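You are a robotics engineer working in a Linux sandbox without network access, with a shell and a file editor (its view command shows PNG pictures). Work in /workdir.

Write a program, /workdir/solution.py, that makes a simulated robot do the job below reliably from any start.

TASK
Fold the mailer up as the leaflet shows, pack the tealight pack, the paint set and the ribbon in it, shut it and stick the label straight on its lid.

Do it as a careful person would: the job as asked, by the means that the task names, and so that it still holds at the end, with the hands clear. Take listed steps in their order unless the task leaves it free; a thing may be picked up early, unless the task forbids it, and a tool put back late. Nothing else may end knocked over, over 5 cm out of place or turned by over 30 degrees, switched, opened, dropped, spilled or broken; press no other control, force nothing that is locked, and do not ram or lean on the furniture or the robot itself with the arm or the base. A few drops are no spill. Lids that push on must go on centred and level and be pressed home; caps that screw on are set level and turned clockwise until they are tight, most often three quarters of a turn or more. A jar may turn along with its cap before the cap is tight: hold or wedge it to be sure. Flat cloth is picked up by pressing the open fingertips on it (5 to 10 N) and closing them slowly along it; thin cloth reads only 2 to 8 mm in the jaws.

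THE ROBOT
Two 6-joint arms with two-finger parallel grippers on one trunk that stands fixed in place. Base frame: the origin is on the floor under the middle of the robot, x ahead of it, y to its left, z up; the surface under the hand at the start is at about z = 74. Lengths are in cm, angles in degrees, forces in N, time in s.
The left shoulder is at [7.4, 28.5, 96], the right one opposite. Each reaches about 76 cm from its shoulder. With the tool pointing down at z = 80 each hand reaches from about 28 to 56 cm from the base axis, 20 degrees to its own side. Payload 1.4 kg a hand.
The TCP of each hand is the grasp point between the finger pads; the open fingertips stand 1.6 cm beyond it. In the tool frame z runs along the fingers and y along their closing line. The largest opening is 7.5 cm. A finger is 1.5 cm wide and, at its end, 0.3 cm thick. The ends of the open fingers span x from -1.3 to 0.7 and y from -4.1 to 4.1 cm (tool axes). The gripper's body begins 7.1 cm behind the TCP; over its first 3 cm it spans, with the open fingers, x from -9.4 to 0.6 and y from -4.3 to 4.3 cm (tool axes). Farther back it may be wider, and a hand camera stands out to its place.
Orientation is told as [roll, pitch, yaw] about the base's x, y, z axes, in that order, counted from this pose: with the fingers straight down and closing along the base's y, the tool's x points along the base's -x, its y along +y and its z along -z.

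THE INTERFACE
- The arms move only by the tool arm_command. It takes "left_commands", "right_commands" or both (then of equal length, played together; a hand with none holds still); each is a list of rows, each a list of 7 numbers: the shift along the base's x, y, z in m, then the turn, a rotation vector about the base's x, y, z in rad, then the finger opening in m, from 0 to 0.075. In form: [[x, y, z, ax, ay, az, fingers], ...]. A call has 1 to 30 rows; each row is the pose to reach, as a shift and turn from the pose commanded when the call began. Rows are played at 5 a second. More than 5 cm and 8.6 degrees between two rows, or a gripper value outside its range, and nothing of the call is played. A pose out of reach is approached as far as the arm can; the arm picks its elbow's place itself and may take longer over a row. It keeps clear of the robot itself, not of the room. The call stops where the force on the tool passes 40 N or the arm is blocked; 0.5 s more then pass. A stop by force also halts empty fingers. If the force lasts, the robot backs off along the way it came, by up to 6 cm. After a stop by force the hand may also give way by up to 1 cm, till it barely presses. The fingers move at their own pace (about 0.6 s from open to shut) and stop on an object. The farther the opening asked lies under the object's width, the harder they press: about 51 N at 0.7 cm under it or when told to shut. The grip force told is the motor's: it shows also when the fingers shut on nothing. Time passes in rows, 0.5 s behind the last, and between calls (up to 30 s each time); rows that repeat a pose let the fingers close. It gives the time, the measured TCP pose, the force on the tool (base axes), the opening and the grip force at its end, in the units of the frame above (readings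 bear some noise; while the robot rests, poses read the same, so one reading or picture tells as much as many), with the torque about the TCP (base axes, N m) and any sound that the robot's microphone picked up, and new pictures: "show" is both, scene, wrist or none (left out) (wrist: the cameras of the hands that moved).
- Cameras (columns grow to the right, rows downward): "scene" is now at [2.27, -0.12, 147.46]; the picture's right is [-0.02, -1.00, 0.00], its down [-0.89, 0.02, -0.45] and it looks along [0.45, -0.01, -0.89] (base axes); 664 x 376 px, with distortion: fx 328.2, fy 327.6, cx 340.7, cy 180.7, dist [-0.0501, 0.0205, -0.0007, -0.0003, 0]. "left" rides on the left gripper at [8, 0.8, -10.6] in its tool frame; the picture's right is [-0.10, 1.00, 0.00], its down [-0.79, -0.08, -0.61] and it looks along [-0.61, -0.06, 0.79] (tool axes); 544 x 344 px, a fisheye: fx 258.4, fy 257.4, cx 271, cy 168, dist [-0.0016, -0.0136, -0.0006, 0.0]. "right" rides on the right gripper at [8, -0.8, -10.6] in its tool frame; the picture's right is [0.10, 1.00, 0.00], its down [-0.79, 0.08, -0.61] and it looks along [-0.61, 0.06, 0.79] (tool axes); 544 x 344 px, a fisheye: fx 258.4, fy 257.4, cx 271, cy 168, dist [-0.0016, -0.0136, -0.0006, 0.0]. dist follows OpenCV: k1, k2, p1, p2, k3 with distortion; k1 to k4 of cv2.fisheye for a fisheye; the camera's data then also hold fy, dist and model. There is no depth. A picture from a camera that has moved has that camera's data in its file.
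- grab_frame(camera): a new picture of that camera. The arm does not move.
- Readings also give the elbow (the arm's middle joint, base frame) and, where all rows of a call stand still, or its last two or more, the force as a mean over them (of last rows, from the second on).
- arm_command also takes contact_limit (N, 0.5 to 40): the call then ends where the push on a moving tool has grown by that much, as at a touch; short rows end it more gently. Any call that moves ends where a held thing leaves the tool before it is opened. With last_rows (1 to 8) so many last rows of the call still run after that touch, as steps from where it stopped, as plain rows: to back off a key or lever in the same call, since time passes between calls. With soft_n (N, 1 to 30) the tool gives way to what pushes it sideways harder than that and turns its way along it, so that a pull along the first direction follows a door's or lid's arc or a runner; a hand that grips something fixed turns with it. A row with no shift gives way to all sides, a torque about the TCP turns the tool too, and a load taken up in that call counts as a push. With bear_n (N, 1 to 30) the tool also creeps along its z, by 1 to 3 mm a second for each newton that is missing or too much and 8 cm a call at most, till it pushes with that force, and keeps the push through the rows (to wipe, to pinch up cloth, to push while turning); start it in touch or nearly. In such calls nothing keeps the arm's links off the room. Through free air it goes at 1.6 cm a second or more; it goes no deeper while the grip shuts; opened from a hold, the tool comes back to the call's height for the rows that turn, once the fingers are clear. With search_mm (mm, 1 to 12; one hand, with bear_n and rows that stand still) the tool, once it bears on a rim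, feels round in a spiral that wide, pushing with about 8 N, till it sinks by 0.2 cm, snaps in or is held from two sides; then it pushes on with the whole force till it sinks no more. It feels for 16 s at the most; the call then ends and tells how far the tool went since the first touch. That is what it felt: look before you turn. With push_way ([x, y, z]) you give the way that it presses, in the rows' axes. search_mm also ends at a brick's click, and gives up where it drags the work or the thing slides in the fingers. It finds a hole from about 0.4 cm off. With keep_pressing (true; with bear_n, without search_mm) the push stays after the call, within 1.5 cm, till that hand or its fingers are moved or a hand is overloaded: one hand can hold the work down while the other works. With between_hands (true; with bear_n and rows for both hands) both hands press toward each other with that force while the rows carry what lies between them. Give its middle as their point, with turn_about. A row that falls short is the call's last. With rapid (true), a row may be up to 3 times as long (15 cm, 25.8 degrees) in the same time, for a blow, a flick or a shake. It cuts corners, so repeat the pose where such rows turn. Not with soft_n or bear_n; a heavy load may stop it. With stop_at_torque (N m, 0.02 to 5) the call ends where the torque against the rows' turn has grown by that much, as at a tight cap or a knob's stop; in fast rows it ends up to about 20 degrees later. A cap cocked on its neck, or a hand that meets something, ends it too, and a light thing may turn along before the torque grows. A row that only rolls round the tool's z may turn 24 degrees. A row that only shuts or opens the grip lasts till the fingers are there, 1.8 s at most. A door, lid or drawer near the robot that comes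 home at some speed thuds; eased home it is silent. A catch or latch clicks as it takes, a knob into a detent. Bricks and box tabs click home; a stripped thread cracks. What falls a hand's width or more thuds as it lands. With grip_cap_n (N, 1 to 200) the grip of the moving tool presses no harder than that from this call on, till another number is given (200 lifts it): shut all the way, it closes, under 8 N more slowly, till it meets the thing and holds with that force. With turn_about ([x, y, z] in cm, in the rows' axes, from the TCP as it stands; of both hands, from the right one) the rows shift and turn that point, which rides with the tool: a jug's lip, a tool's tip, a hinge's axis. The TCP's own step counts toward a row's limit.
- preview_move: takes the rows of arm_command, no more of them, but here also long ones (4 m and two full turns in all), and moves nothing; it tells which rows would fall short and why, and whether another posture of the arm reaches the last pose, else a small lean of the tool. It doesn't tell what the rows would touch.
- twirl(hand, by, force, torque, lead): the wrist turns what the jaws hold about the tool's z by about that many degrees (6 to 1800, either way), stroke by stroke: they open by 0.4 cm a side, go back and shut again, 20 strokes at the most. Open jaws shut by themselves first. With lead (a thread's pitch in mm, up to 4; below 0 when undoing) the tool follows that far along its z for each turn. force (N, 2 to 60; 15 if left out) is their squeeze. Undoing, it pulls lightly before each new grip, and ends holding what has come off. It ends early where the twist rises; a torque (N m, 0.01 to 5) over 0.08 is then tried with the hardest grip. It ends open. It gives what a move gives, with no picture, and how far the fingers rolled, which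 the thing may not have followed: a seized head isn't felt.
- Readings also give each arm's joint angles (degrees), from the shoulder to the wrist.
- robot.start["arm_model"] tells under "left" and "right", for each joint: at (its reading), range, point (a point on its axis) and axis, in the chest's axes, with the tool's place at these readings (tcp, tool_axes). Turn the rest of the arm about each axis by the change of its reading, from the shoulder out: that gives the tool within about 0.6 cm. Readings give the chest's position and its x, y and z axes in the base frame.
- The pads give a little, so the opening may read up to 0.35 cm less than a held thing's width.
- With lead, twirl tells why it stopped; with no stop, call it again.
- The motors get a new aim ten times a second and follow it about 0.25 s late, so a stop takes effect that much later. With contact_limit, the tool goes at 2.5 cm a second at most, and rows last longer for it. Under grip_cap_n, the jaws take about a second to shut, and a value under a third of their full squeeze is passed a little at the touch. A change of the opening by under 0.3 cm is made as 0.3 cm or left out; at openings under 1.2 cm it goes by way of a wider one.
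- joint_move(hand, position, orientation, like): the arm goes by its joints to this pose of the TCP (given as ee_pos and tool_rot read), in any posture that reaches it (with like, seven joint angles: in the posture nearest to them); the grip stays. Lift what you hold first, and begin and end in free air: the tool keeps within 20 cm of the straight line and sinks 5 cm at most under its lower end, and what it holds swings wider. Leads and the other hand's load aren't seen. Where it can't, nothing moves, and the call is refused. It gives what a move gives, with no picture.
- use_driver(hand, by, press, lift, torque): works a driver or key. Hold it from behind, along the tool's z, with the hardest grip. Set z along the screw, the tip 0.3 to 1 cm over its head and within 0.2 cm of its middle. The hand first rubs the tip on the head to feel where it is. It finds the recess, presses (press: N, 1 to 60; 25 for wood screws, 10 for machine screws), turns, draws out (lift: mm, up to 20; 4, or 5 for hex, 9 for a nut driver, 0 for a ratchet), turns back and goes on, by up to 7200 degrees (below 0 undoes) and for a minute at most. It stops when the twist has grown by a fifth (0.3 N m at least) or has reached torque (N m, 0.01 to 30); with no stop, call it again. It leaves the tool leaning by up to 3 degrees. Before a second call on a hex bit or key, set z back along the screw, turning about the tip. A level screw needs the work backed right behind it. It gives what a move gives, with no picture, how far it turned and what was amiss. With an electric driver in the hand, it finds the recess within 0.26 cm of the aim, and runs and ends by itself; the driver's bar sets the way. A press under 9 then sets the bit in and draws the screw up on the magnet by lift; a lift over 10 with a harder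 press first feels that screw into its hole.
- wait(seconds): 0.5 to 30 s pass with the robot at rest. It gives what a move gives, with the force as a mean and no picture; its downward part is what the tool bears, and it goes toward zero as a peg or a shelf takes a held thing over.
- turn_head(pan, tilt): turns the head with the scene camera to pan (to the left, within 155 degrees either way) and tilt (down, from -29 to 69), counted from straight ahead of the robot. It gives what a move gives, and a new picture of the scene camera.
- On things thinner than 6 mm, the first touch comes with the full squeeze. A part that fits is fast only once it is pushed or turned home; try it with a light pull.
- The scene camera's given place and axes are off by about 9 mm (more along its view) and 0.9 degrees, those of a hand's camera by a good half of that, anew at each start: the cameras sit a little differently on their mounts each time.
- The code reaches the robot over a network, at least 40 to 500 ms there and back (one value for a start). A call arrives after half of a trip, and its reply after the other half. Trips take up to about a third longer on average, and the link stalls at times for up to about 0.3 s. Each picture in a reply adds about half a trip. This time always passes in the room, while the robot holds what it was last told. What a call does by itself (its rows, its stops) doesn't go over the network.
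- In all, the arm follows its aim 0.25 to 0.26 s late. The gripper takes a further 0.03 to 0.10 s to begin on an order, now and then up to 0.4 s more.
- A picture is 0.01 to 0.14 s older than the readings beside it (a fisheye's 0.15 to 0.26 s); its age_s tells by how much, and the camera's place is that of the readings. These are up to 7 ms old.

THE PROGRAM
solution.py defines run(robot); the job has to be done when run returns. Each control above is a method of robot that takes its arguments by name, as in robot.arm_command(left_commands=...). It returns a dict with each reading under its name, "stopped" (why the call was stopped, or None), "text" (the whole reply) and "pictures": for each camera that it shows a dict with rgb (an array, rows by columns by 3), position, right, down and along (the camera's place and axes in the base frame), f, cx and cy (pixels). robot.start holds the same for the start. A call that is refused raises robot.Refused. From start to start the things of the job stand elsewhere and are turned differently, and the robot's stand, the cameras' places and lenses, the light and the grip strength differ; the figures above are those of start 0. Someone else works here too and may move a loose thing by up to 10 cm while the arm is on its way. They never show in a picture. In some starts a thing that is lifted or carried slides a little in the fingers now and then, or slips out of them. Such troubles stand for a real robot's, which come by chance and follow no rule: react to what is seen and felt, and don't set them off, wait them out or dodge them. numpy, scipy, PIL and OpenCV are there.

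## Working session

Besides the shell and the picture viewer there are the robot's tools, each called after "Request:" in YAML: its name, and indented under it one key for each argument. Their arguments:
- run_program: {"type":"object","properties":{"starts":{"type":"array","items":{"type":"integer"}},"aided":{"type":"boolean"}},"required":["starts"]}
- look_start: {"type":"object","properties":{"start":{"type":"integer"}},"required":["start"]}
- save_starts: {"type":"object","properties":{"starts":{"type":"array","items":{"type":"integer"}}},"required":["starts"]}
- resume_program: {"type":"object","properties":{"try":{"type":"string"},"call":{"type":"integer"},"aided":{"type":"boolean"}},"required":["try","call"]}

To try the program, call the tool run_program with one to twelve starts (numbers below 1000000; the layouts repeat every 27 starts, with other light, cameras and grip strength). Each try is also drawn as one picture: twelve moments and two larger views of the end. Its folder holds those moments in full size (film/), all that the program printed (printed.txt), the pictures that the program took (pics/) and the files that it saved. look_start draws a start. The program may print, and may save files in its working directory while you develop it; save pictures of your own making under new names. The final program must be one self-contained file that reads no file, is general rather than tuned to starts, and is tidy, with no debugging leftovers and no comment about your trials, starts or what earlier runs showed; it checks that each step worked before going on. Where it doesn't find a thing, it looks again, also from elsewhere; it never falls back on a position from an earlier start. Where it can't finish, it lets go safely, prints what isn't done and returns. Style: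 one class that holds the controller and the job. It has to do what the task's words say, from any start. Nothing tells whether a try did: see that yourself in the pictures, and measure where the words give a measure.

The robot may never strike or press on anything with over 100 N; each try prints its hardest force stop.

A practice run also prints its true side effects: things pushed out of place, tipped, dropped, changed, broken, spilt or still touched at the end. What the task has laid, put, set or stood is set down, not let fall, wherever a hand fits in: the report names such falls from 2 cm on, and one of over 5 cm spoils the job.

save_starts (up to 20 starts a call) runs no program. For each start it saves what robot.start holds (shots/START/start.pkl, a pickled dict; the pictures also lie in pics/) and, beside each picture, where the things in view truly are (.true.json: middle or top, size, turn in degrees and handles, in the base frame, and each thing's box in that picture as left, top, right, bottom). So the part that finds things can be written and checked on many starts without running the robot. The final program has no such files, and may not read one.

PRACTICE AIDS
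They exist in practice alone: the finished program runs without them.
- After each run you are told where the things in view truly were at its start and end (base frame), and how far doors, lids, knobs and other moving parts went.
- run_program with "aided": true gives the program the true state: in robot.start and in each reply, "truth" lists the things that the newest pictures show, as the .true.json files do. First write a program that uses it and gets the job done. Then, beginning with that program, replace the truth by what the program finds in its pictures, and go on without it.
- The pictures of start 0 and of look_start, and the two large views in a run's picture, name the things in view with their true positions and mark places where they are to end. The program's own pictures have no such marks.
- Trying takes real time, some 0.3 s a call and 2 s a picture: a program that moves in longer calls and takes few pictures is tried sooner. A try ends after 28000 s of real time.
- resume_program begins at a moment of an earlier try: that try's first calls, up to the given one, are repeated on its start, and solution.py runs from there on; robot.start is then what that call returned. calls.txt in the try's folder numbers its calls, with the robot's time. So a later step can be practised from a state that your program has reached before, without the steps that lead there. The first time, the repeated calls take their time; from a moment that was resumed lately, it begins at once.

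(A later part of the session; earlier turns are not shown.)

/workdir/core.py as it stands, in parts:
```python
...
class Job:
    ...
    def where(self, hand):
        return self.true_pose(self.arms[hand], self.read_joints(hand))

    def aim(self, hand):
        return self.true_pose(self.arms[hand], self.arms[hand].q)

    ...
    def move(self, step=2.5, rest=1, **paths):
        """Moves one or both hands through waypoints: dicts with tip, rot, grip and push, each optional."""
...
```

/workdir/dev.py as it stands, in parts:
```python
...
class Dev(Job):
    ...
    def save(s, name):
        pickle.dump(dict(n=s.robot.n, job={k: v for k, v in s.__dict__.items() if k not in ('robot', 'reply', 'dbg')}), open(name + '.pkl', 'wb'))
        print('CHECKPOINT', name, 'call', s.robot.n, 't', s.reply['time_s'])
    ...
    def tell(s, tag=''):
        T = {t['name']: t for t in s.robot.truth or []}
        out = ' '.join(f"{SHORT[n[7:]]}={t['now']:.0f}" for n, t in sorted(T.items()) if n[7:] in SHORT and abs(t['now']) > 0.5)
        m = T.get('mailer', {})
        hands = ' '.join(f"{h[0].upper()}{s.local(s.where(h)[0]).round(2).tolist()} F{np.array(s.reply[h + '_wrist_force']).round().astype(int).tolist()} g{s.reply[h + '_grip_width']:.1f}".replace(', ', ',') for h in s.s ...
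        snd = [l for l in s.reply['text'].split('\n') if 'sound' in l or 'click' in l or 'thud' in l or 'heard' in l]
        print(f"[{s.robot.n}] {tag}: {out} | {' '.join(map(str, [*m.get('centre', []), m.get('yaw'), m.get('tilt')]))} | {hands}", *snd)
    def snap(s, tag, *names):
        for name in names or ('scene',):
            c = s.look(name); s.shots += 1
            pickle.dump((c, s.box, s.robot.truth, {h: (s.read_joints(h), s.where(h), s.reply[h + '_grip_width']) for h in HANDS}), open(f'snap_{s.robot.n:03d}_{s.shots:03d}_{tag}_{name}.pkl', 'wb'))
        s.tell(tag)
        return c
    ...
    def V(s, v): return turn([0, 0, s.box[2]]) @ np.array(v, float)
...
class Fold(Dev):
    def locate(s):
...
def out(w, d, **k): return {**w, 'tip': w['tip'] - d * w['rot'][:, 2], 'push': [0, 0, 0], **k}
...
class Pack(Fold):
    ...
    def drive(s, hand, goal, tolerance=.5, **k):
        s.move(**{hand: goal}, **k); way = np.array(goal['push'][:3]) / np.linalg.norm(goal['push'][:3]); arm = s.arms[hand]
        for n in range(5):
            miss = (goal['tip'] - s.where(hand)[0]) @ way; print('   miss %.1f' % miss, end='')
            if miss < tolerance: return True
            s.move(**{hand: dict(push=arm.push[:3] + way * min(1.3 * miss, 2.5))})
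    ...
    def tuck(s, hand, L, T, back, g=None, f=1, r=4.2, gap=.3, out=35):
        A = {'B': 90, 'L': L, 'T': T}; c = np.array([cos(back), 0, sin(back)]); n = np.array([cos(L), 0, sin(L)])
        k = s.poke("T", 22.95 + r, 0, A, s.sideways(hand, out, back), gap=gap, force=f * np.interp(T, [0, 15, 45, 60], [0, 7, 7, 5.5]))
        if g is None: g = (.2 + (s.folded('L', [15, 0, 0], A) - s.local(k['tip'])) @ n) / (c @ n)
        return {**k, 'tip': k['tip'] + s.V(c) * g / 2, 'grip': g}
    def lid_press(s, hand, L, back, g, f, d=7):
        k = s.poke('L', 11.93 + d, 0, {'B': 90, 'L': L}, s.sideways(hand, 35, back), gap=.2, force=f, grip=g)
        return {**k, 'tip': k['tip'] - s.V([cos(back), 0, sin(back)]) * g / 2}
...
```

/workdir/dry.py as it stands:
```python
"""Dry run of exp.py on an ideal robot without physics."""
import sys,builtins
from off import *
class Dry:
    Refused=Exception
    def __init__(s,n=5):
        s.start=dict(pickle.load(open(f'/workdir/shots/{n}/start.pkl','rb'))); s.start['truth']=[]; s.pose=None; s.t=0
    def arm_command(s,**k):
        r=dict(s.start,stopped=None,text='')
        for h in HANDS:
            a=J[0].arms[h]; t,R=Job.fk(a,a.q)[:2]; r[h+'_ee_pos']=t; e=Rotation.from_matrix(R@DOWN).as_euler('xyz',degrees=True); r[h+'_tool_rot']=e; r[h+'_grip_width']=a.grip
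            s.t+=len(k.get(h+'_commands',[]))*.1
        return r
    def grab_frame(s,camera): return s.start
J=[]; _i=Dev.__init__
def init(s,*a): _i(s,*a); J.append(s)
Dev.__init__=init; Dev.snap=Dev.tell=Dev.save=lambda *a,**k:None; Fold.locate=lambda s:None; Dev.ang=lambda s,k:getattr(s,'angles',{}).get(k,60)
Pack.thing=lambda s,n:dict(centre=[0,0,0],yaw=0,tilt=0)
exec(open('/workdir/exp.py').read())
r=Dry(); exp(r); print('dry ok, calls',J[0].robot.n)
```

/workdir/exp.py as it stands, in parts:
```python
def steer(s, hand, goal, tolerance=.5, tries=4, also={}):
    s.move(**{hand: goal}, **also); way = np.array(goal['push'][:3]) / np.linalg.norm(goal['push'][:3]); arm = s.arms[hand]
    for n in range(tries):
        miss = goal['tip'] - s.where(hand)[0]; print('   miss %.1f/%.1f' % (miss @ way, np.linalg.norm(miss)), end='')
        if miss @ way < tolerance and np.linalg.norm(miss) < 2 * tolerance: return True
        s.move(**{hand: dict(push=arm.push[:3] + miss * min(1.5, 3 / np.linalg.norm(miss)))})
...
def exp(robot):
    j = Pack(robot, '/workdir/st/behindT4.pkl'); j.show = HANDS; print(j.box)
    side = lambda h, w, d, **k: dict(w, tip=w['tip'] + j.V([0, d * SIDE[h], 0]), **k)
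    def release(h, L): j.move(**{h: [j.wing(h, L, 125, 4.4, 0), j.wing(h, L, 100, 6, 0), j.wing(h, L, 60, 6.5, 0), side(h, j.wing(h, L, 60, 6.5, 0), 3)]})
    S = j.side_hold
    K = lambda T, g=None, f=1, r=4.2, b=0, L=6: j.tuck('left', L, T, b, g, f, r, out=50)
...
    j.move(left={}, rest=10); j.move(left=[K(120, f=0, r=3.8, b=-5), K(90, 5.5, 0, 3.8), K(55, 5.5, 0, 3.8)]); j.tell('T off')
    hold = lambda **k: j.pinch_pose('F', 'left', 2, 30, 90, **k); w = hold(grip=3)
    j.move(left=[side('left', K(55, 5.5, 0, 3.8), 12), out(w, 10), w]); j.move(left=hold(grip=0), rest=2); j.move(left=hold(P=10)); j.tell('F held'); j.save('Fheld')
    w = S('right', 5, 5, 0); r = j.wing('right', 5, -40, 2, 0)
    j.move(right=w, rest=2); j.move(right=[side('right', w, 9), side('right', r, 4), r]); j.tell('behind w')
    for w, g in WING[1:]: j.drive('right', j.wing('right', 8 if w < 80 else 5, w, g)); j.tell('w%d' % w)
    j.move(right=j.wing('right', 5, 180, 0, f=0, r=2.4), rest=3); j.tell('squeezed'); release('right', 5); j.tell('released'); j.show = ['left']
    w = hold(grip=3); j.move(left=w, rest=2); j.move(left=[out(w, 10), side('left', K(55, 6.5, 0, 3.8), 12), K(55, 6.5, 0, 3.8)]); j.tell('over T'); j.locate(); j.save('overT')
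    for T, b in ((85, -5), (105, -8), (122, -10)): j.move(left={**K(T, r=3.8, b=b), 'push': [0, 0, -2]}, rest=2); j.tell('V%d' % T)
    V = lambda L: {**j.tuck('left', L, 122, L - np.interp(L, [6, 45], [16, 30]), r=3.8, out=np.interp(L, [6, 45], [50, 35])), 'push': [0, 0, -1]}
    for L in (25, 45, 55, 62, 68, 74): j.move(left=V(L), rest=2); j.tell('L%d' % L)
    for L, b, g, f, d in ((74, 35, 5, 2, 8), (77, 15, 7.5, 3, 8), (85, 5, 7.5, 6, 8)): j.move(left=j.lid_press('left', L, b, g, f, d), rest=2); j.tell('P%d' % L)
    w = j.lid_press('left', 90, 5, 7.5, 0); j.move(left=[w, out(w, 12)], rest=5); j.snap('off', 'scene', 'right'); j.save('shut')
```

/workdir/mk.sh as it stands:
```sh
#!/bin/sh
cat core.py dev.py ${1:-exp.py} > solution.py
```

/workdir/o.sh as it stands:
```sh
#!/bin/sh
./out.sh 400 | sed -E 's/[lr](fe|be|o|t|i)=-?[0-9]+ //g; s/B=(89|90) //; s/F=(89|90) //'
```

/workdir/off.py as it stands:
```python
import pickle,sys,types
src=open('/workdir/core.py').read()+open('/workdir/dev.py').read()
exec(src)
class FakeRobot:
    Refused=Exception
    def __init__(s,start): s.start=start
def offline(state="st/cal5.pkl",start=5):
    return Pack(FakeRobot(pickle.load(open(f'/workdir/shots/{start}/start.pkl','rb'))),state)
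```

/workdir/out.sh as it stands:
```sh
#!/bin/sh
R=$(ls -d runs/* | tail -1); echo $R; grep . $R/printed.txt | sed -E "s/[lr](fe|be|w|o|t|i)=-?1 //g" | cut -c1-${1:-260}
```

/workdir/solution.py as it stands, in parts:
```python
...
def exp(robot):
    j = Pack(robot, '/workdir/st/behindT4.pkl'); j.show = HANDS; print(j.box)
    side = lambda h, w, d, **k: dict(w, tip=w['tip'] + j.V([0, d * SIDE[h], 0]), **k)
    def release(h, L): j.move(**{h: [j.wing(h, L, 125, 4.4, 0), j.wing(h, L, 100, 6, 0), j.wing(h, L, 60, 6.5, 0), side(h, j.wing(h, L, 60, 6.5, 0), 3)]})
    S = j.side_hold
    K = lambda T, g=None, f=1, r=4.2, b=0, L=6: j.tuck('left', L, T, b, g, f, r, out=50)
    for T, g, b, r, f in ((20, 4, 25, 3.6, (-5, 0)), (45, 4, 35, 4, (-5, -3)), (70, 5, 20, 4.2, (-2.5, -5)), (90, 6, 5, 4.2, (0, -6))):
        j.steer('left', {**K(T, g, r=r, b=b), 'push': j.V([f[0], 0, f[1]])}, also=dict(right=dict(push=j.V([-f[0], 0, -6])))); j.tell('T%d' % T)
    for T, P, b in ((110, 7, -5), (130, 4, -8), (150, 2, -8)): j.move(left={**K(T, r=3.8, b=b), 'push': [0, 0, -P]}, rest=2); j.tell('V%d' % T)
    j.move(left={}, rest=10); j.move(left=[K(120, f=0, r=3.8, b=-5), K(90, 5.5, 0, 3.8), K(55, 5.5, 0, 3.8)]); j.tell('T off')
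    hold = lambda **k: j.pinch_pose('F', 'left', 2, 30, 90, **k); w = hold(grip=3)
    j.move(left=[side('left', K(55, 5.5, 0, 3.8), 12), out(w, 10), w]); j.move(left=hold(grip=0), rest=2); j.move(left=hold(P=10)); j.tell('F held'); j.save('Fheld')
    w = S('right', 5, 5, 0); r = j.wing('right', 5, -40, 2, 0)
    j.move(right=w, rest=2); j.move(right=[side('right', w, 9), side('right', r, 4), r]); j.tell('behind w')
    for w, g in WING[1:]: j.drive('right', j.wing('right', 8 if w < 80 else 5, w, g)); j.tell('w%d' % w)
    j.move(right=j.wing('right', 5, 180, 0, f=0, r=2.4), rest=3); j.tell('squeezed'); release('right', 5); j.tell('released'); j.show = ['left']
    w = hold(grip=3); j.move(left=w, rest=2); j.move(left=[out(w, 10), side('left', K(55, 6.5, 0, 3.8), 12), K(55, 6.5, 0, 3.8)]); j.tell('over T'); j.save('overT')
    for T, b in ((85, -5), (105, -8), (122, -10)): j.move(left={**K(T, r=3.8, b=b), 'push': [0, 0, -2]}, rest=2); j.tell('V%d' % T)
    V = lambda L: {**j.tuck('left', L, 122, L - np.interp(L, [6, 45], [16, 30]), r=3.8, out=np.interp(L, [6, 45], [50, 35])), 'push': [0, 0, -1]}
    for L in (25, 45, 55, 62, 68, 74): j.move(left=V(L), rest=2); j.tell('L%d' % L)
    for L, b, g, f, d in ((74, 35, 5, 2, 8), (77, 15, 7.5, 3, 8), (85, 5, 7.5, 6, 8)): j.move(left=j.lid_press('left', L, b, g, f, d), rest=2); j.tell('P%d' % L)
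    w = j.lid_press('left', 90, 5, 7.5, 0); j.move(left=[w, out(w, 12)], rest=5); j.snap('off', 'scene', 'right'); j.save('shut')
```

```bash
cd /workdir && ./o.sh | cut -c1-230
```

```text
runs/061_start5
[40.37 -6.05 -0.57]
   miss -0.4/1.0[302] T20: B=91 lw=92 L=8 rw=5 T=19 | 41.2 -6.1 74.2 -88.0 0 | L[4.54,-0.54,22.32] F[5,-1,2] g4.0 R[5.96,-7.44,11.14] F[-5,-2,2] g0.2
   miss -0.4/0.8[303] T45: B=91 lw=92 L=8 rw=5 T=40 | 41.2 -6.1 74.2 -88.0 0 | L[2.66,-0.56,21.45] F[6,-2,2] g4.0 R[5.97,-7.43,11.13] F[-5,-2,3] g0.2
   miss -0.1/0.4[304] T70: B=91 lw=92 L=8 rw=4 T=66 | 41.2 -6.0 74.1 -88.0 0 | L[2.59,-0.39,19.56] F[2,-2,4] g5.0 R[5.87,-7.35,11.09] F[-3,-1,3] g0.2
   miss -3.2/3.8   miss -2.4/2.7   miss -0.9/1.1   miss -0.1/0.9[308] T90: B=91 lw=92 L=6 rw=4 T=39 | 41.2 -5.9 74.1 -89.0 0 | L[3.85,-0.68,17.42] F[1,0,0] g6.0 R[5.78,-7.28,11.09] F[1,0,5] g0.2
[309] V110: B=91 lw=92 L=6 rw=3 T=29 | 41.3 -5.9 74.1 -89.0 0 | L[3.03,0.34,15.94] F[-2,1,8] g4.0 R[5.79,-7.28,11.09] F[2,0,5] g0.2
[310] V130: B=91 lw=92 L=6 rw=3 T=23 | 41.3 -5.9 74.1 -89.0 0 | L[3.22,0.17,16.22] F[-2,3,10] g3.8 R[5.82,-7.29,11.09] F[2,-1,4] g0.2
[311] V150: B=91 lw=92 L=7 rw=6 T=-4 | 41.2 -6.1 74.1 -88.0 0 | L[5.22,-0.55,17.51] F[1,5,10] g3.4 R[5.89,-7.33,11.11] F[1,-2,1] g0.3
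[313] T off: B=91 lw=92 L=7 rw=4 T=22 | 41.4 -6.1 74.2 -89.0 0 | L[3.78,0.0,18.85] F[2,-1,0] g5.5 R[5.92,-7.34,11.1] F[1,-1,5] g0.2
[316] F held: B=91 L=6 rw=4 | 41.3 -6.0 74.1 -89.0 0 | L[-5.45,1.99,3.28] F[-1,1,9] g0.2 R[5.88,-7.35,11.11] F[1,1,5] g0.2
CHECKPOINT Fheld call 316 t 643.5
[318] behind w: B=91 lw=92 rw=7 | 41.3 -6.0 74.1 -89.0 0 | L[-5.46,2.0,3.29] F[0,1,10] g0.2 R[9.44,-11.42,12.23] F[0,0,0] g2.0
   miss -0.4[319] w25: B=91 lw=92 rw=35 | 41.3 -6.1 74.1 -90.0 0 | L[-5.47,1.99,3.29] F[-1,2,10] g0.2 R[5.2,-12.41,12.03] F[3,-1,1] g2.9
   miss -0.5[320] w50: B=91 lw=92 rw=58 | 41.3 -6.1 74.1 -90.0 0 | L[-5.47,2.0,3.29] F[-2,0,9] g0.2 R[4.45,-11.88,11.91] F[2,-1,-1] g5.0
   miss -0.8[321] w75: B=91 lw=92 rw=82 | 41.3 -6.1 74.1 -90.0 0 | L[-5.47,2.0,3.29] F[-1,1,10] g0.2 R[4.02,-10.17,11.9] F[0,-2,-1] g6.5
   miss -0.6[322] w100: B=91 rw=99 | 41.3 -6.1 74.1 -90.0 0 | L[-5.46,2.0,3.29] F[1,0,11] g0.2 R[4.47,-8.33,12.23] F[-1,-1,0] g6.2
   miss -0.7[323] w125: L=-2 rw=118 T=20 | 41.3 -6.1 74.1 -90.0 0 | L[-5.46,2.0,3.29] F[0,1,11] g0.2 R[4.96,-6.69,12.57] F[-1,-2,-1] g4.8
[324] squeezed: L=6 rw=172 T=21 | 41.3 -6.1 74.1 -90.0 0 | L[-5.46,2.02,3.28] F[0,1,11] g0.2 R[5.55,-6.73,12.55] F[-2,-5,3] g0.5
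[325] released: lw=92 rw=93 | 41.3 -6.1 74.1 -90.0 0 | L[-5.47,2.01,3.29] F[0,1,11] g0.2 R[5.41,-15.0,11.87] F[-1,1,1] g6.6
[327] over T: lw=92 L=-2 rw=93 T=21 | 41.1 -5.8 74.1 -90.0 0 | L[4.51,-0.09,19.54] F[-2,1,0] g6.5
CHECKPOINT overT call 327 t 664.9
[328] V85: lw=92 L=2 rw=93 T=21 | 41.1 -6.0 74.1 -91.0 0 | L[3.61,-0.13,17.94] F[2,1,6] g4.0
[329] V105: lw=92 L=2 rw=93 T=19 | 41.1 -6.0 74.1 -91.0 0 | L[3.66,-0.08,17.94] F[-2,1,7] g4.0
[330] V122: lw=92 L=-1 rw=93 T=24 | 41.1 -6.0 74.2 -91.0 0 | L[4.27,-0.26,17.93] F[-2,2,9] g3.7
[331] L25: lw=92 L=3 rw=93 T=26 | 41.1 -6.4 74.1 -91.0 0 | L[3.2,-0.95,17.36] F[2,2,7] g4.0
[332] L45: lw=92 L=10 rw=93 T=32 | 41.1 -6.5 74.2 -92.0 0 | L[2.03,-1.14,15.86] F[0,2,9] g4.0
[333] L55: B=91 lw=92 L=20 rw=93 T=35 | 41.6 -7.0 74.2 -94.0 0 | L[1.02,-1.63,14.98] F[-2,3,9] g4.0
[334] L62: lw=92 L=46 rw=93 T=22 | 43.0 -7.6 74.1 -99.0 0 | L[-0.87,-1.55,11.8] F[0,-1,4] g4.0
[335] L68: lw=92 L=59 rw=93 T=14 | 43.0 -7.6 74.1 -99.0 0 | L[-1.77,-1.25,9.81] F[0,0,4] g4.0
[336] L74: lw=92 L=66 rw=93 T=12 | 43.0 -7.6 74.1 -99.0 0 | L[-2.19,-1.15,8.67] F[0,1,3] g4.0
[337] P74: lw=92 L=74 rw=93 T=-10 | 42.2 -7.0 74.1 -98.0 0 | L[-3.78,-0.5,8.02] F[0,0,2] g4.1
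[338] P77: lw=92 L=79 rw=93 T=5 | 41.8 -6.8 74.1 -98.0 0 | L[-5.83,0.17,7.31] F[0,0,3] g7.5
[339] P85: lw=92 L=88 rw=93 T=-16 | 41.8 -6.7 74.1 -98.0 0 | L[-6.11,0.25,6.47] F[0,0,5] g7.5
[342] off: B=91 lw=92 L=50 rw=93 T=1 | 42.1 -6.1 74.1 -100.0 0 | L[-6.09,6.84,15.97] F[0,0,-1] g7.5
CHECKPOINT shut call 342 t 688.5
```

```bash
cd /workdir && python3 - <<'EOF'
s=open('exp.py').read()
old=s[s.index("    for T, g, b, r, f in ((20"):s.index("    j.move(left={}, rest=10)")]
new='''    off = lambda w: {**w, 'tip': w['tip'] + (j.where('right')[0] - j.aim('right')[0]) * [1, 1, 0]}
    for T, g, b, r, f in ((20, 4, 25, 3.4, (-4.5, 0)), (45, 4, 35, 3.8, (-4.5, -3)), (70, 5, 20, 3.9, (-2.5, -5)), (90, 5.6, 5, 3.7, (0, -6))):
        j.steer('left', off({**K(T, g, r=r, b=b), 'push': j.V([f[0], 0, f[1]])}), also=dict(right=dict(push=j.V([-f[0] * .5, 0, -6])))); j.tell('T%d' % T)
    for T, P, b in ((110, 7, -5), (130, 4, -8), (145, 2, -8)): j.move(left=off({**K(T, r=3.7, b=b), 'push': [0, 0, -P]}), rest=2); j.tell('V%d' % T)
'''
s=s.replace(old,new)
s=s.replace("j.tell('over T'); j.save('overT')","j.tell('over T'); j.locate(); j.save('overT')")
open('exp.py','w').write(s)
EOF
python3 dry.py && ./mk.sh
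```

```text
[40.37 -6.05 -0.57]Traceback (most recent call last):
  File "/workdir/dry.py", line 20, in <module>
    r=Dry(); exp(r); print('dry ok, calls',J[0].robot.n)
             ~~~^^^
  File "<string>", line 16, in exp
  File "<string>", line 2, in steer
  File "<string>", line 205, in move
  File "<string>", line 190, in leg
  File "<string>", line 187, in straight
off.Failed: the left hand can't reach [ 21. -44.  95.] -6.7 [ 83.  72.  13.  38.  98. -29.]
```

Request:
resume_program:
  try: "060_start5"
  call: 301
  aided: true

```text
start 5: the program ran to its end; ended at 689 s after 41 calls; force stops 0; side effects: none; picture: runs/062_start5/film.png
truly, at the start (base frame, cm): mailer middle [42.6, -3.6, 74.1], turned -86.0 degrees; tealight pack middle [42.2, -40.5, 75.9], turned -73.0 degrees; mailer inside top [43.0, -3.6, 74.3], turned -86.0 degrees; paint set middle [50.9, -38.3, 75.9], turned -80.0 degrees; ribbon middle [59.6, -36.1, 75.8], turned -76.0 degrees; label middle [54.5, 31.0, 81.5], turned -90.0 degrees; mailer left front ear middle [33.0, 7.7, 74.1], turned to -0.0 degrees (shut 90.0, open 0.0); mailer front wall middle [33.8, -4.3, 74.1], turned to -0.0 degrees (shut 90.0, open 0.0); mailer left outer wall middle [41.6, 9.4, 74.1], turned to -0.0 degrees (shut 90.0, open 0.0); mailer left wall top middle [41.3, 12.8, 74.1], turned to 0.0 degrees (shut 90.0, open 0.0); mailer left inner wall middle [41.0, 16.3, 74.1], turned to 0.0 degrees (shut 90.0, open 0.0); mailer left back ear middle [50.3, 9.0, 74.1], turned to 0.0 degrees (shut 90.0, open 0.0); mailer right front ear middle [34.9, -16.2, 74.1], turned to -0.0 degrees (shut 90.0, open 0.0); mailer back wall middle [51.4, -2.9, 74.1], turned to -0.0 degrees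 (shut 90.0, open 0.0); mailer right outer wall middle [43.6, -16.6, 74.1], turned to -0.0 degrees (shut 90.0, open 0.0); mailer right wall top middle [43.8, -20.0, 74.1], turned to 0.0 degrees (shut 90.0, open 0.0)
truly, at the end (base frame, cm): mailer middle [42.5, -5.8, 74.1], turned -95.0 degrees; mailer inside top [42.9, -5.8, 74.3], turned -95.0 degrees; paint set middle [42.6, -11.7, 75.3], turned -6.0 degrees; ribbon middle [42.4, -6.1, 75.2], turned -74.0 degrees; mailer tuck flap middle [37.1, -5.4, 88.8], turned to 8.7 degrees (shut 90.0, open 0.0); mailer right wall top middle [41.7, -15.3, 80.5], turned to 81.1 degrees (shut 90.0, open 0.0); mailer right lid wing middle [41.6, -14.3, 82.1], turned to 93.5 degrees (shut 90.0, open 0.0); mailer right outer wall middle [41.7, -15.6, 77.3], turned to 89.6 degrees (shut 90.0, open 0.0); mailer right inner wall middle [41.8, -14.9, 77.5], turned to 98.1 degrees (shut 90.0, open 0.0); mailer left lid wing middle [43.0, 2.8, 82.1], turned to 91.1 degrees (shut 90.0, open 0.0); mailer left wall top middle [43.3, 3.7, 80.5], turned to 87.1 degrees (shut 90.0, open 0.0); mailer lid middle [43.8, -5.9, 83.9], turned to 50.1 degrees (shut 90.0, open 0.0); mailer front wall middle [36.9, -5.3, 77.3], turned to 89.7 degrees (shut 90.0, open 0.0); mailer left outer wall middle [43.3, 4.0, 77.3], turned to 89.6 degrees (shut 90.0, open 0.0); project board middle [50.9, -38.3, 74.4], turned -76.0 degrees; label feeder middle [59.5, 31.0, 77.7], turned -90.0 degrees
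truly, parts that move: mailer left front ear turns from 90 (shut) to 0 (open) degrees: -0 at the start, -0 to 89.5 on the way, 89.5 at the end; mailer front wall turns from 90 (shut) to 0 (open) degrees: -0 at the start, -0 to 89.7 on the way, 89.7 at the end; mailer left outer wall turns from 90 (shut) to 0 (open) degrees: -0 at the start, -0 to 89.6 on the way, 89.6 at the end; mailer left wall top turns from 90 (shut) to 0 (open) degrees: 0 at the start, 0 to 87.1 on the way, 87.1 at the end; mailer left inner wall turns from 90 (shut) to 0 (open) degrees: 0 at the start, 0 to 92.3 on the way, 92.3 at the end; mailer left back ear turns from 90 (shut) to 0 (open) degrees: 0 at the start, 0 to 0 on the way, 0 at the end; mailer right front ear turns from 90 (shut) to 0 (open) degrees: -0 at the start, -0 to -0 on the way, -0 at the end; mailer back wall turns from 90 (shut) to 0 (open) degrees: -0 at the start, -0 to 91.2 on the way, 90.7 at the end
```

```bash
cd /workdir && ./o.sh | cut -c1-200
```

```text
runs/062_start5
[40.37 -6.05 -0.57]
   miss -0.4/0.9[302] T20: B=91 lw=92 L=8 rw=5 T=19 | 41.2 -6.2 74.2 -88.0 0 | L[4.58,-0.49,22.25] F[5,-1,1] g4.0 R[5.98,-7.4,11.2] F[-4,-2,2] g0.2
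   miss -0.3/0.7[303] T45: B=91 lw=92 L=8 rw=5 T=40 | 41.2 -6.2 74.2 -87.0 0 | L[2.72,-0.49,21.45] F[5,-1,2] g4.0 R[6.01,-7.42,11.18] F[-4,-3,3] g0.2
   miss 0.1/0.4[304] T70: B=91 lw=92 L=8 rw=4 T=64 | 41.2 -6.1 74.1 -88.0 0 | L[2.69,-0.35,19.7] F[2,-2,4] g5.0 R[5.83,-7.41,11.08] F[-4,0,3] g0.2
   miss -3.3/3.9   miss -2.6/2.9   miss -1.0/1.1   miss -0.0/0.9[308] T90: B=91 lw=92 L=6 rw=4 T=39 | 41.1 -6.0 74.1 -89.0 0 | L[3.8,-0.72,17.51] F[2,0,0] g6.0 R[5.7,-7.33,11.09] F[0,0,5] g0.2
[309] V110: B=91 lw=92 L=6 rw=3 T=29 | 41.2 -6.0 74.1 -89.0 0 | L[2.94,0.34,15.87] F[-2,1,8] g4.0 R[5.7,-7.33,11.09] F[1,1,4] g0.2
[310] V130: B=91 lw=92 L=6 rw=3 T=21 | 41.2 -6.0 74.1 -89.0 0 | L[3.3,0.13,16.32] F[-2,3,9] g3.8 R[5.74,-7.34,11.08] F[1,0,3] g0.2
[311] V150: B=91 lw=92 L=7 rw=5 T=-5 | 41.1 -6.2 74.1 -88.0 0 | L[5.27,-0.53,17.47] F[0,4,10] g3.4 R[5.77,-7.34,11.1] F[1,-1,4] g0.2
[313] T off: B=91 lw=92 L=6 rw=4 T=22 | 41.3 -6.1 74.2 -89.0 0 | L[3.72,0.08,18.6] F[0,1,-1] g5.5 R[5.79,-7.35,11.11] F[1,0,5] g0.2
[316] F held: L=6 rw=3 | 41.3 -6.1 74.1 -89.0 0 | L[-5.5,2.0,3.38] F[-1,2,9] g0.2 R[5.78,-7.36,11.11] F[1,0,4] g0.2
CHECKPOINT Fheld call 316 t 643.3
[318] behind w: B=91 lw=92 rw=7 | 41.3 -6.1 74.1 -89.0 0 | L[-5.5,2.0,3.38] F[-1,1,9] g0.2 R[9.35,-11.43,12.29] F[1,0,0] g2.0
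   miss -0.4[319] w25: B=91 rw=34 | 41.3 -6.1 74.1 -90.0 0 | L[-5.51,2.0,3.38] F[-1,2,9] g0.2 R[5.17,-12.45,12.01] F[4,-1,1] g2.9
   miss -0.4[320] w50: B=91 rw=56 | 41.3 -6.1 74.1 -90.0 0 | L[-5.5,2.01,3.38] F[-1,1,9] g0.2 R[4.48,-11.98,11.93] F[2,-2,-1] g5.0
   miss -0.7[321] w75: B=91 rw=81 | 41.3 -6.1 74.1 -90.0 0 | L[-5.5,2.01,3.38] F[-1,0,11] g0.2 R[4.05,-10.22,11.94] F[-1,-1,-1] g6.5
   miss -0.6[322] w100: rw=99 | 41.3 -6.1 74.1 -90.0 0 | L[-5.5,2.01,3.38] F[0,0,10] g0.2 R[4.43,-8.33,12.27] F[-1,-2,1] g6.2
   miss -0.6[323] w125: L=-2 rw=117 | 41.3 -6.1 74.1 -90.0 0 | L[-5.5,2.01,3.38] F[-2,1,11] g0.2 R[4.88,-6.78,12.52] F[-2,-1,0] g4.8
[324] squeezed: L=6 rw=172 | 41.3 -6.1 74.1 -90.0 0 | L[-5.49,2.03,3.38] F[-1,2,11] g0.2 R[5.49,-6.75,12.56] F[-3,-5,4] g0.5
[325] released: B=91 rw=94 | 41.3 -6.1 74.1 -90.0 0 | L[-5.49,2.02,3.38] F[0,1,11] g0.2 R[5.39,-14.98,11.85] F[-1,1,1] g6.6
[327] over T: lw=91 L=-3 rw=94 T=20 | 41.1 -5.9 74.1 -90.0 0 | L[4.56,-0.11,19.6] F[-2,2,0] g6.5
CHECKPOINT overT call 327 t 664.7
[328] V85: lw=91 L=2 rw=94 T=21 | 41.1 -5.9 74.1 -90.0 0 | L[3.37,-0.14,17.93] F[1,2,7] g4.1
[329] V105: lw=91 L=1 rw=94 T=21 | 41.1 -5.9 74.2 -90.0 0 | L[3.6,-0.13,17.93] F[-2,2,7] g4.1
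[330] V122: lw=91 L=-2 rw=94 T=25 | 41.1 -5.9 74.2 -90.0 0 | L[4.28,-0.25,17.87] F[-2,2,8] g3.8
[331] L25: lw=91 L=6 rw=94 T=26 | 41.1 -6.0 74.1 -90.0 0 | L[2.76,-1.41,17.35] F[2,2,8] g3.8
[332] L45: lw=91 L=9 rw=94 T=27 | 41.1 -6.0 74.1 -90.0 0 | L[2.07,-1.53,16.12] F[0,3,9] g4.1
[333] L55: lw=91 L=13 rw=94 T=36 | 41.1 -6.0 74.2 -90.0 0 | L[1.58,-1.61,15.59] F[-1,4,9] g4.1
[334] L62: B=91 lw=91 L=16 rw=94 T=42 | 41.2 -6.1 74.2 -91.0 0 | L[1.24,-1.82,15.12] F[-2,3,12] g4.1
[335] L68: B=91 lw=91 L=26 rw=94 T=39 | 41.9 -6.6 74.2 -92.0 0 | L[0.36,-2.36,14.24] F[-2,3,10] g4.1
[336] L74: lw=91 L=65 rw=94 T=17 | 43.4 -6.9 74.1 -96.0 0 | L[-1.91,-1.35,8.94] F[0,-1,2] g4.1
[337] P74: lw=91 L=71 rw=94 T=5 | 42.5 -6.2 74.1 -95.0 0 | L[-3.81,-0.57,8.04] F[0,-1,2] g5.0
[338] P77: lw=91 L=81 rw=94 T=11 | 42.0 -5.9 74.1 -94.0 0 | L[-5.98,0.27,7.14] F[0,1,2] g7.5
[339] P85: lw=91 L=88 rw=94 T=-9 | 41.9 -5.9 74.1 -95.0 0 | L[-6.24,0.36,6.48] F[-1,0,4] g7.5
[342] off: lw=91 L=50 rw=94 T=9 | 42.5 -5.8 74.1 -95.0 0 | L[-5.98,6.82,16.02] F[1,-1,-1] g7.5
CHECKPOINT shut call 342 t 688.0
```

```bash
cd /workdir && sed -i 's/^def init(s,\*a): _i(s,\*a); J.append(s)/def init(s,*a): _i(s,*a); J.append(s); s.reply=s.robot._r.arm_command()/' dry.py && python3 dry.py && ./mk.sh
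```

```text
[40.37 -6.05 -0.57]
   miss -0.0/0.0   miss 0.0/0.0   miss 0.0/0.0   miss 0.0/0.0   miss 0.0   miss -0.0   miss -0.0   miss -0.0   miss 0.0dry ok, calls 337
```

Request:
resume_program:
  try: "060_start5"
  call: 301
  aided: true

```text
start 5: the program ran to its end; ended at 692 s after 42 calls; force stops 0; side effects: none; picture: runs/063_start5/film.png
truly, at the start (base frame, cm): mailer middle [42.6, -3.6, 74.1], turned -86.0 degrees; tealight pack middle [42.2, -40.5, 75.9], turned -73.0 degrees; mailer inside top [43.0, -3.6, 74.3], turned -86.0 degrees; paint set middle [50.9, -38.3, 75.9], turned -80.0 degrees; ribbon middle [59.6, -36.1, 75.8], turned -76.0 degrees; label middle [54.5, 31.0, 81.5], turned -90.0 degrees; mailer left front ear middle [33.0, 7.7, 74.1], turned to -0.0 degrees (shut 90.0, open 0.0); mailer front wall middle [33.8, -4.3, 74.1], turned to -0.0 degrees (shut 90.0, open 0.0); mailer left outer wall middle [41.6, 9.4, 74.1], turned to -0.0 degrees (shut 90.0, open 0.0); mailer left wall top middle [41.3, 12.8, 74.1], turned to 0.0 degrees (shut 90.0, open 0.0); mailer left inner wall middle [41.0, 16.3, 74.1], turned to 0.0 degrees (shut 90.0, open 0.0); mailer left back ear middle [50.3, 9.0, 74.1], turned to 0.0 degrees (shut 90.0, open 0.0); mailer right front ear middle [34.9, -16.2, 74.1], turned to -0.0 degrees (shut 90.0, open 0.0); mailer back wall middle [51.4, -2.9, 74.1], turned to -0.0 degrees (shut 90.0, open 0.0); mailer right outer wall middle [43.6, -16.6, 74.1], turned to -0.0 degrees (shut 90.0, open 0.0); mailer right wall top middle [43.8, -20.0, 74.1], turned to 0.0 degrees (shut 90.0, open 0.0)
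truly, at the end (base frame, cm): mailer middle [37.4, -4.0, 74.1], turned -94.0 degrees; tealight pack middle [38.5, 1.6, 75.3], turned -3.0 degrees; mailer inside top [37.8, -4.0, 74.3], turned -94.0 degrees; paint set middle [37.6, -9.8, 75.3], turned -5.0 degrees; ribbon middle [37.4, -4.2, 75.2], turned -73.0 degrees; mailer tuck flap middle [35.0, -3.8, 89.1], turned to 81.2 degrees (shut 90.0, open 0.0); mailer left lid wing middle [38.8, 4.6, 84.2], turned to 92.1 degrees (shut 90.0, open 0.0); mailer lid middle [40.3, -4.2, 85.3], turned to 27.5 degrees (shut 90.0, open 0.0); mailer left wall top middle [38.0, 5.5, 80.5], turned to 87.1 degrees (shut 90.0, open 0.0); mailer right lid wing middle [37.7, -12.6, 84.2], turned to 91.7 degrees (shut 90.0, open 0.0); mailer right wall top middle [36.8, -13.5, 80.5], turned to 81.2 degrees (shut 90.0, open 0.0); mailer left inner wall middle [38.0, 5.1, 77.4], turned to 92.3 degrees (shut 90.0, open 0.0); mailer left outer wall middle [38.0, 5.9, 77.3], turned to 89.6 degrees (shut 90.0, open 0.0); mailer right outer wall middle [36.8, -13.8, 77.3], turned to 89.6 degrees (shut 90.0, open 0.0); mailer front wall middle [31.8, -3.6, 77.3], turned to 89.8 degrees (shut 90.0, open 0.0); mailer right inner wall middle [36.8, -13.1, 77.5], turned to 98.1 degrees (shut 90.0, open 0.0)
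truly, parts that move: mailer left front ear turns from 90 (shut) to 0 (open) degrees: -0 at the start, -0 to 89.5 on the way, 89.5 at the end; mailer front wall turns from 90 (shut) to 0 (open) degrees: -0 at the start, -0 to 91.2 on the way, 89.8 at the end; mailer left outer wall turns from 90 (shut) to 0 (open) degrees: -0 at the start, -0 to 89.6 on the way, 89.6 at the end; mailer left wall top turns from 90 (shut) to 0 (open) degrees: 0 at the start, 0 to 87.1 on the way, 87.1 at the end; mailer left inner wall turns from 90 (shut) to 0 (open) degrees: 0 at the start, 0 to 92.3 on the way, 92.3 at the end; mailer left back ear turns from 90 (shut) to 0 (open) degrees: 0 at the start, 0 to 0 on the way, 0 at the end; mailer right front ear turns from 90 (shut) to 0 (open) degrees: -0 at the start, -0 to -0 on the way, -0 at the end; mailer back wall turns from 90 (shut) to 0 (open) degrees: -0 at the start, -0 to 91.2 on the way, 91.1 at the end
```

```bash
cd /workdir && ./o.sh | cut -c1-200
```

```text
runs/063_start5
[40.37 -6.05 -0.57]
   miss -0.1/0.9[302] T20: B=91 lw=92 L=6 rw=3 T=20 | 40.8 -6.1 74.1 -89.0 0 | L[4.95,-0.65,22.27] F[5,0,1] g4.0 R[5.42,-7.42,11.12] F[-5,-2,5] g0.2
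   miss -0.6/0.8[303] T45: B=91 lw=92 L=6 rw=3 T=45 | 40.8 -6.1 74.1 -89.0 0 | L[2.88,-0.7,21.16] F[3,-1,4] g4.0 R[5.42,-7.42,11.12] F[-4,-4,5] g0.2
   miss -0.1/0.4[304] T70: B=91 lw=92 L=6 rw=3 T=68 | 40.7 -6.1 74.1 -89.0 0 | L[2.97,-0.58,19.51] F[2,-2,5] g5.0 R[5.39,-7.39,11.11] F[-2,-2,7] g0.2
   miss -2.1/2.6   miss -2.1/2.5   miss -2.0/2.3   miss -1.9/2.1[309] T90: B=91 lw=92 L=4 rw=2 T=64 | 41.3 -6.2 74.1 -92.0 0 | L[7.7,-2.12,21.39] F[0,0,0] g5.6 R[5.59,-7.65,11.12] F[1,-1,7] g0.2
[310] V110: B=91 lw=92 L=4 T=115 | 41.3 -6.2 74.1 -92.0 0 | L[3.47,-0.4,15.53] F[0,-1,5] g3.9 R[5.53,-7.64,11.11] F[0,0,6] g0.2
[311] V130: B=91 lw=92 L=5 T=125 | 41.2 -6.2 74.1 -92.0 0 | L[3.78,-0.55,15.14] F[1,-1,6] g3.3 R[5.54,-7.61,11.11] F[1,0,6] g0.2
[312] V145: B=91 lw=92 L=5 T=137 | 41.2 -6.2 74.1 -91.0 0 | L[4.12,-0.6,15.01] F[-2,1,4] g2.6 R[5.51,-7.59,11.11] F[1,-1,5] g0.2
[314] T off: B=91 lw=92 L=5 T=79 | 41.2 -6.2 74.1 -91.0 0 | L[3.69,-0.03,19.13] F[-1,0,-1] g5.5 R[5.52,-7.58,11.11] F[0,-1,6] g0.2
[317] F held: L=4 | 41.2 -6.2 74.1 -91.0 0 | L[-5.48,1.9,3.46] F[0,0,9] g0.2 R[5.51,-7.58,11.11] F[2,-1,4] g0.2
CHECKPOINT Fheld call 317 t 646.3
[319] behind w: B=91 lw=92 rw=7 | 41.2 -6.2 74.1 -91.0 0 | L[-5.48,1.9,3.46] F[-1,0,10] g0.2 R[9.35,-11.41,12.26] F[2,0,-1] g2.0
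   miss -0.6[320] w25: F=91 lw=92 rw=24 | 41.1 -6.2 74.3 -92.0 1 | L[-5.51,1.9,3.46] F[0,2,11] g0.2 R[4.89,-12.47,12.05] F[4,0,-2] g3.0
   miss -0.1[321] w50: F=91 lw=92 rw=40 | 41.1 -6.2 74.3 -92.0 2 | L[-5.54,1.91,3.46] F[-1,1,11] g0.2 R[4.75,-12.16,12.08] F[3,-1,-1] g5.0
   miss -0.4[322] w75: B=91 rw=77 | 41.1 -6.2 74.2 -92.0 1 | L[-5.54,1.91,3.46] F[1,2,9] g0.2 R[4.26,-10.51,11.99] F[-1,-2,0] g6.5
   miss -0.5[323] w100: L=1 rw=101 | 41.1 -6.2 74.1 -92.0 0 | L[-5.52,1.92,3.46] F[0,1,11] g0.2 R[4.33,-8.35,12.06] F[0,-1,-1] g6.5
   miss -0.8[324] w125: L=-3 rw=123 T=79 | 41.1 -6.2 74.1 -92.0 0 | L[-5.52,1.91,3.46] F[0,1,10] g0.2 R[4.81,-6.52,12.58] F[-1,-1,0] g4.8
[325] squeezed: L=5 rw=172 T=79 | 41.1 -6.2 74.1 -92.0 0 | L[-5.52,1.91,3.46] F[0,1,11] g0.2 R[5.27,-6.37,12.27] F[-2,-2,1] g0.5
[326] released: rw=92 | 41.1 -6.2 74.1 -92.0 0 | L[-5.52,1.91,3.46] F[-1,1,11] g0.2 R[5.41,-14.99,11.91] F[-1,1,1] g6.6
[328] over T: lw=92 rw=92 T=79 | 41.1 -6.2 74.1 -92.0 0 | L[4.47,-0.09,19.65] F[-2,1,0] g6.5
CHECKPOINT overT call 328 t 667.5
[329] V85: lw=92 L=7 rw=92 T=94 | 41.1 -6.2 74.1 -92.0 0 | L[2.22,0.33,17.02] F[-1,2,0] g4.0
[330] V105: lw=92 L=8 rw=92 T=106 | 41.1 -6.2 74.1 -92.0 0 | L[2.41,0.17,15.97] F[0,0,2] g4.0
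[331] V122: lw=92 L=9 rw=92 T=120 | 41.1 -6.2 74.1 -92.0 0 | L[2.66,0.13,15.18] F[-2,0,2] g3.7
[332] L25: B=91 lw=92 L=17 rw=92 T=126 | 41.1 -6.2 74.1 -92.0 0 | L[0.97,-0.18,14.08] F[1,0,2] g3.7
[333] L45: B=91 lw=92 L=24 rw=92 T=131 | 41.1 -6.2 74.1 -92.0 0 | L[-0.06,-0.48,12.78] F[1,0,3] g4.1
[334] L55: B=91 lw=92 L=33 rw=92 T=135 | 41.1 -6.2 74.1 -92.0 0 | L[-0.79,-0.6,11.55] F[1,0,3] g4.1
[335] L62: B=91 lw=92 L=40 rw=92 T=136 | 41.1 -6.2 74.1 -92.0 0 | L[-1.28,-0.64,10.52] F[0,1,5] g4.1
[336] L68: B=91 lw=92 L=48 rw=92 T=137 | 41.1 -6.2 74.1 -92.0 0 | L[-1.75,-0.61,9.63] F[-1,0,4] g4.1
[337] L74: B=91 lw=92 L=55 rw=92 T=137 | 41.1 -6.2 74.1 -92.0 0 | L[-1.99,-0.62,8.71] F[0,1,4] g4.1
[338] P74: B=91 lw=92 L=51 rw=92 T=127 | 40.3 -6.2 74.1 -92.0 0 | L[-2.91,-0.7,9.04] F[0,0,3] g4.9
[339] P77: B=91 lw=92 L=45 rw=92 T=89 | 40.2 -6.2 74.1 -92.0 0 | L[-3.93,-0.74,9.45] F[0,1,7] g7.5
[340] P85: B=91 lw=92 L=38 rw=92 T=97 | 40.2 -6.2 74.1 -92.0 0 | L[-3.13,-0.77,9.51] F[0,1,10] g7.5
[343] off: lw=92 L=28 rw=92 T=81 | 37.4 -4.0 74.1 -94.0 0 | L[-6.01,6.83,15.98] F[0,-1,-1] g7.5
CHECKPOINT shut call 343 t 690.4
```

```bash
cd /workdir && cp runs/063_start5/overT.pkl st/ && cp exp.py exp_tuck.py && cat > exp.py <<'EOF'
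def exp(robot):
    j = Pack(robot, '/workdir/st/overT.pkl'); j.show = ['left']; print(j.box)
    K = lambda T, g=None, f=1, r=4.2, b=0, L=6: j.tuck('left', L, T, b, g, f, r, out=50)
    j.move(left=[{**K(T, r=3.4, b=b), 'push': [0, 0, -1]} for T, b in ((85, -5), (110, -8))], rest=2); j.tell('V')
    def V(L, T):
        return {**j.tuck('left', L, T, L - np.interp(L, [6, 45], [16, 30]), r=3.3, out=np.interp(L, [6, 45], [50, 35])), 'push': j.V([-np.interp(L, [20, 74], [2, .3]), 0, -np.interp(L, [20, 50], [2.5, 3.2])])}
    for L, T in ((25, 110), (45, 115), (55, 120), (64, 120), (73, 120)): j.drive('left', V(L, T), .4); j.tell('L%d' % L)
    for L, b, g, f, d in ((75, 35, 5, 3, 8), (79, 15, 7.5, 4, 8), (87, 5, 7.5, 6, 8), (90, 5, 7.5, 8, 8)): j.move(left=j.lid_press('left', L, b, g, f, d), rest=2); j.tell('P%d' % L)
    w = j.lid_press('left', 90, 5, 7.5, 0); j.move(left=[w, out(w, 12)], rest=5); j.snap('off', 'scene'); j.reply = j.robot.wait(seconds=10); j.snap('later', 'scene'); j.locate(); j.save('shut')
EOF
python3 dry.py 2>&1 | tail -1; ./mk.sh
```

```text
AttributeError: 'Dry' object has no attribute 'wait'
```

Request:
resume_program:
  try: "063_start5"
  call: 328
  aided: true

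```text
start 5: the program ran to its end; ended at 700 s after 14 calls; force stops 0; side effects: none; picture: runs/064_start5/film.png
truly, at the start (base frame, cm): mailer middle [42.6, -3.6, 74.1], turned -86.0 degrees; tealight pack middle [42.2, -40.5, 75.9], turned -73.0 degrees; mailer inside top [43.0, -3.6, 74.3], turned -86.0 degrees; paint set middle [50.9, -38.3, 75.9], turned -80.0 degrees; ribbon middle [59.6, -36.1, 75.8], turned -76.0 degrees; label middle [54.5, 31.0, 81.5], turned -90.0 degrees; mailer left front ear middle [33.0, 7.7, 74.1], turned to -0.0 degrees (shut 90.0, open 0.0); mailer front wall middle [33.8, -4.3, 74.1], turned to -0.0 degrees (shut 90.0, open 0.0); mailer left outer wall middle [41.6, 9.4, 74.1], turned to -0.0 degrees (shut 90.0, open 0.0); mailer left wall top middle [41.3, 12.8, 74.1], turned to 0.0 degrees (shut 90.0, open 0.0); mailer left inner wall middle [41.0, 16.3, 74.1], turned to 0.0 degrees (shut 90.0, open 0.0); mailer left back ear middle [50.3, 9.0, 74.1], turned to 0.0 degrees (shut 90.0, open 0.0); mailer right front ear middle [34.9, -16.2, 74.1], turned to -0.0 degrees (shut 90.0, open 0.0); mailer back wall middle [51.4, -2.9, 74.1], turned to -0.0 degrees (shut 90.0, open 0.0); mailer right outer wall middle [43.6, -16.6, 74.1], turned to -0.0 degrees (shut 90.0, open 0.0); mailer right wall top middle [43.8, -20.0, 74.1], turned to 0.0 degrees (shut 90.0, open 0.0)
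truly, at the end (base frame, cm): mailer middle [41.0, -5.6, 74.1], turned -92.0 degrees; mailer right wall top middle [40.7, -15.1, 80.5], turned to 81.1 degrees (shut 90.0, open 0.0); mailer right outer wall middle [40.7, -15.4, 77.3], turned to 89.6 degrees (shut 90.0, open 0.0); mailer left wall top middle [41.2, 4.0, 80.5], turned to 87.1 degrees (shut 90.0, open 0.0); mailer right inner wall middle [40.7, -14.7, 77.5], turned to 98.2 degrees (shut 90.0, open 0.0); mailer lid middle [41.0, -5.6, 80.4], turned to 90.0 degrees (shut 90.0, open 0.0); mailer left lid wing middle [41.3, 3.1, 78.0], turned to 92.2 degrees (shut 90.0, open 0.0); mailer left inner wall middle [41.2, 3.6, 77.4], turned to 92.2 degrees (shut 90.0, open 0.0); mailer left outer wall middle [41.2, 4.3, 77.3], turned to 89.6 degrees (shut 90.0, open 0.0); mailer tuck flap middle [35.6, -5.4, 77.4], turned to 89.6 degrees (shut 90.0, open 0.0); mailer front wall middle [35.3, -5.4, 77.3], turned to 89.3 degrees (shut 90.0, open 0.0); project board middle [50.9, -38.3, 74.4], turned -76.0 degrees; label feeder middle [59.5, 31.0, 77.7], turned -90.0 degrees
truly, parts that move: mailer left front ear turns from 90 (shut) to 0 (open) degrees: -0 at the start, -0 to 89.5 on the way, 89.5 at the end; mailer front wall turns from 90 (shut) to 0 (open) degrees: -0 at the start, -0 to 91.2 on the way, 89.3 at the end; mailer left outer wall turns from 90 (shut) to 0 (open) degrees: -0 at the start, -0 to 89.6 on the way, 89.6 at the end; mailer left wall top turns from 90 (shut) to 0 (open) degrees: 0 at the start, 0 to 87.1 on the way, 87.1 at the end; mailer left inner wall turns from 90 (shut) to 0 (open) degrees: 0 at the start, 0 to 92.2 on the way, 92.2 at the end; mailer left back ear turns from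 90 (shut) to 0 (open) degrees: 0 at the start, 0 to 0 on the way, 0 at the end; mailer right front ear turns from 90 (shut) to 0 (open) degrees: -0 at the start, -0 to -0 on the way, -0 at the end; mailer back wall turns from 90 (shut) to 0 (open) degrees: -0 at the start, -0 to 91.2 on the way, 91 at the end
```

```bash
cd /workdir && ./o.sh | cut -c1-200
```

```text
runs/064_start5
[41.09 -6.21 -1.72]
[329] V: lw=92 L=7 rw=92 T=101 | 41.1 -6.2 74.1 -92.0 0 | L[2.69,-0.31,16.58] F[-2,0,0] g3.6
   miss 0.0[330] L25: B=91 lw=92 L=22 rw=92 T=109 | 41.1 -6.2 74.1 -92.0 0 | L[-0.16,-0.52,14.74] F[2,-2,4] g3.6
   miss 0.1[331] L45: B=91 lw=92 L=43 rw=92 T=112 | 41.1 -6.2 74.1 -92.0 0 | L[-2.38,-0.48,12.09] F[0,-1,4] g3.7
   miss -0.7[332] L55: B=91 lw=92 L=60 rw=92 T=110 | 41.1 -6.2 74.1 -92.0 0 | L[-3.51,-0.34,9.93] F[-1,0,4] g3.7
   miss -1.0[333] L64: B=91 lw=92 L=71 rw=92 T=107 | 41.3 -6.0 74.1 -92.0 0 | L[-3.93,-0.15,8.21] F[0,-1,3] g3.7
   miss -0.9[334] L73: B=91 lw=92 L=80 rw=92 T=106 | 41.6 -5.9 74.1 -92.0 0 | L[-4.03,0.04,6.81] F[-1,1,6] g3.7
[335] P75: B=91 lw=92 L=76 rw=92 T=101 | 41.4 -5.8 74.1 -92.0 0 | L[-4.26,-0.04,7.09] F[1,0,0] g5.0
[336] P79: lw=92 L=85 rw=92 T=94 | 41.0 -5.5 74.1 -92.0 0 | L[-6.3,0.66,6.46] F[0,1,1] g7.5
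[337] P87: lw=92 L=91 rw=92 T=88 | 40.9 -5.5 74.1 -92.0 0 | L[-6.36,0.75,6.13] F[-1,2,5] g7.5
[338] P90: lw=92 L=91 rw=92 T=88 | 40.9 -5.5 74.1 -92.0 0 | L[-6.37,0.75,6.06] F[-2,1,12] g7.5
[340] off: B=91 lw=92 L=90 rw=92 T=90 | 41.0 -5.6 74.1 -92.0 0 | L[-6.06,6.92,16.05] F[0,0,0] g7.5
[342] later: B=91 lw=92 L=90 rw=92 T=90 | 41.0 -5.6 74.1 -92.0 0 | L[-5.99,6.93,16.13] F[-2,0,0] g7.5
CHECKPOINT shut call 342 t 699.0
```

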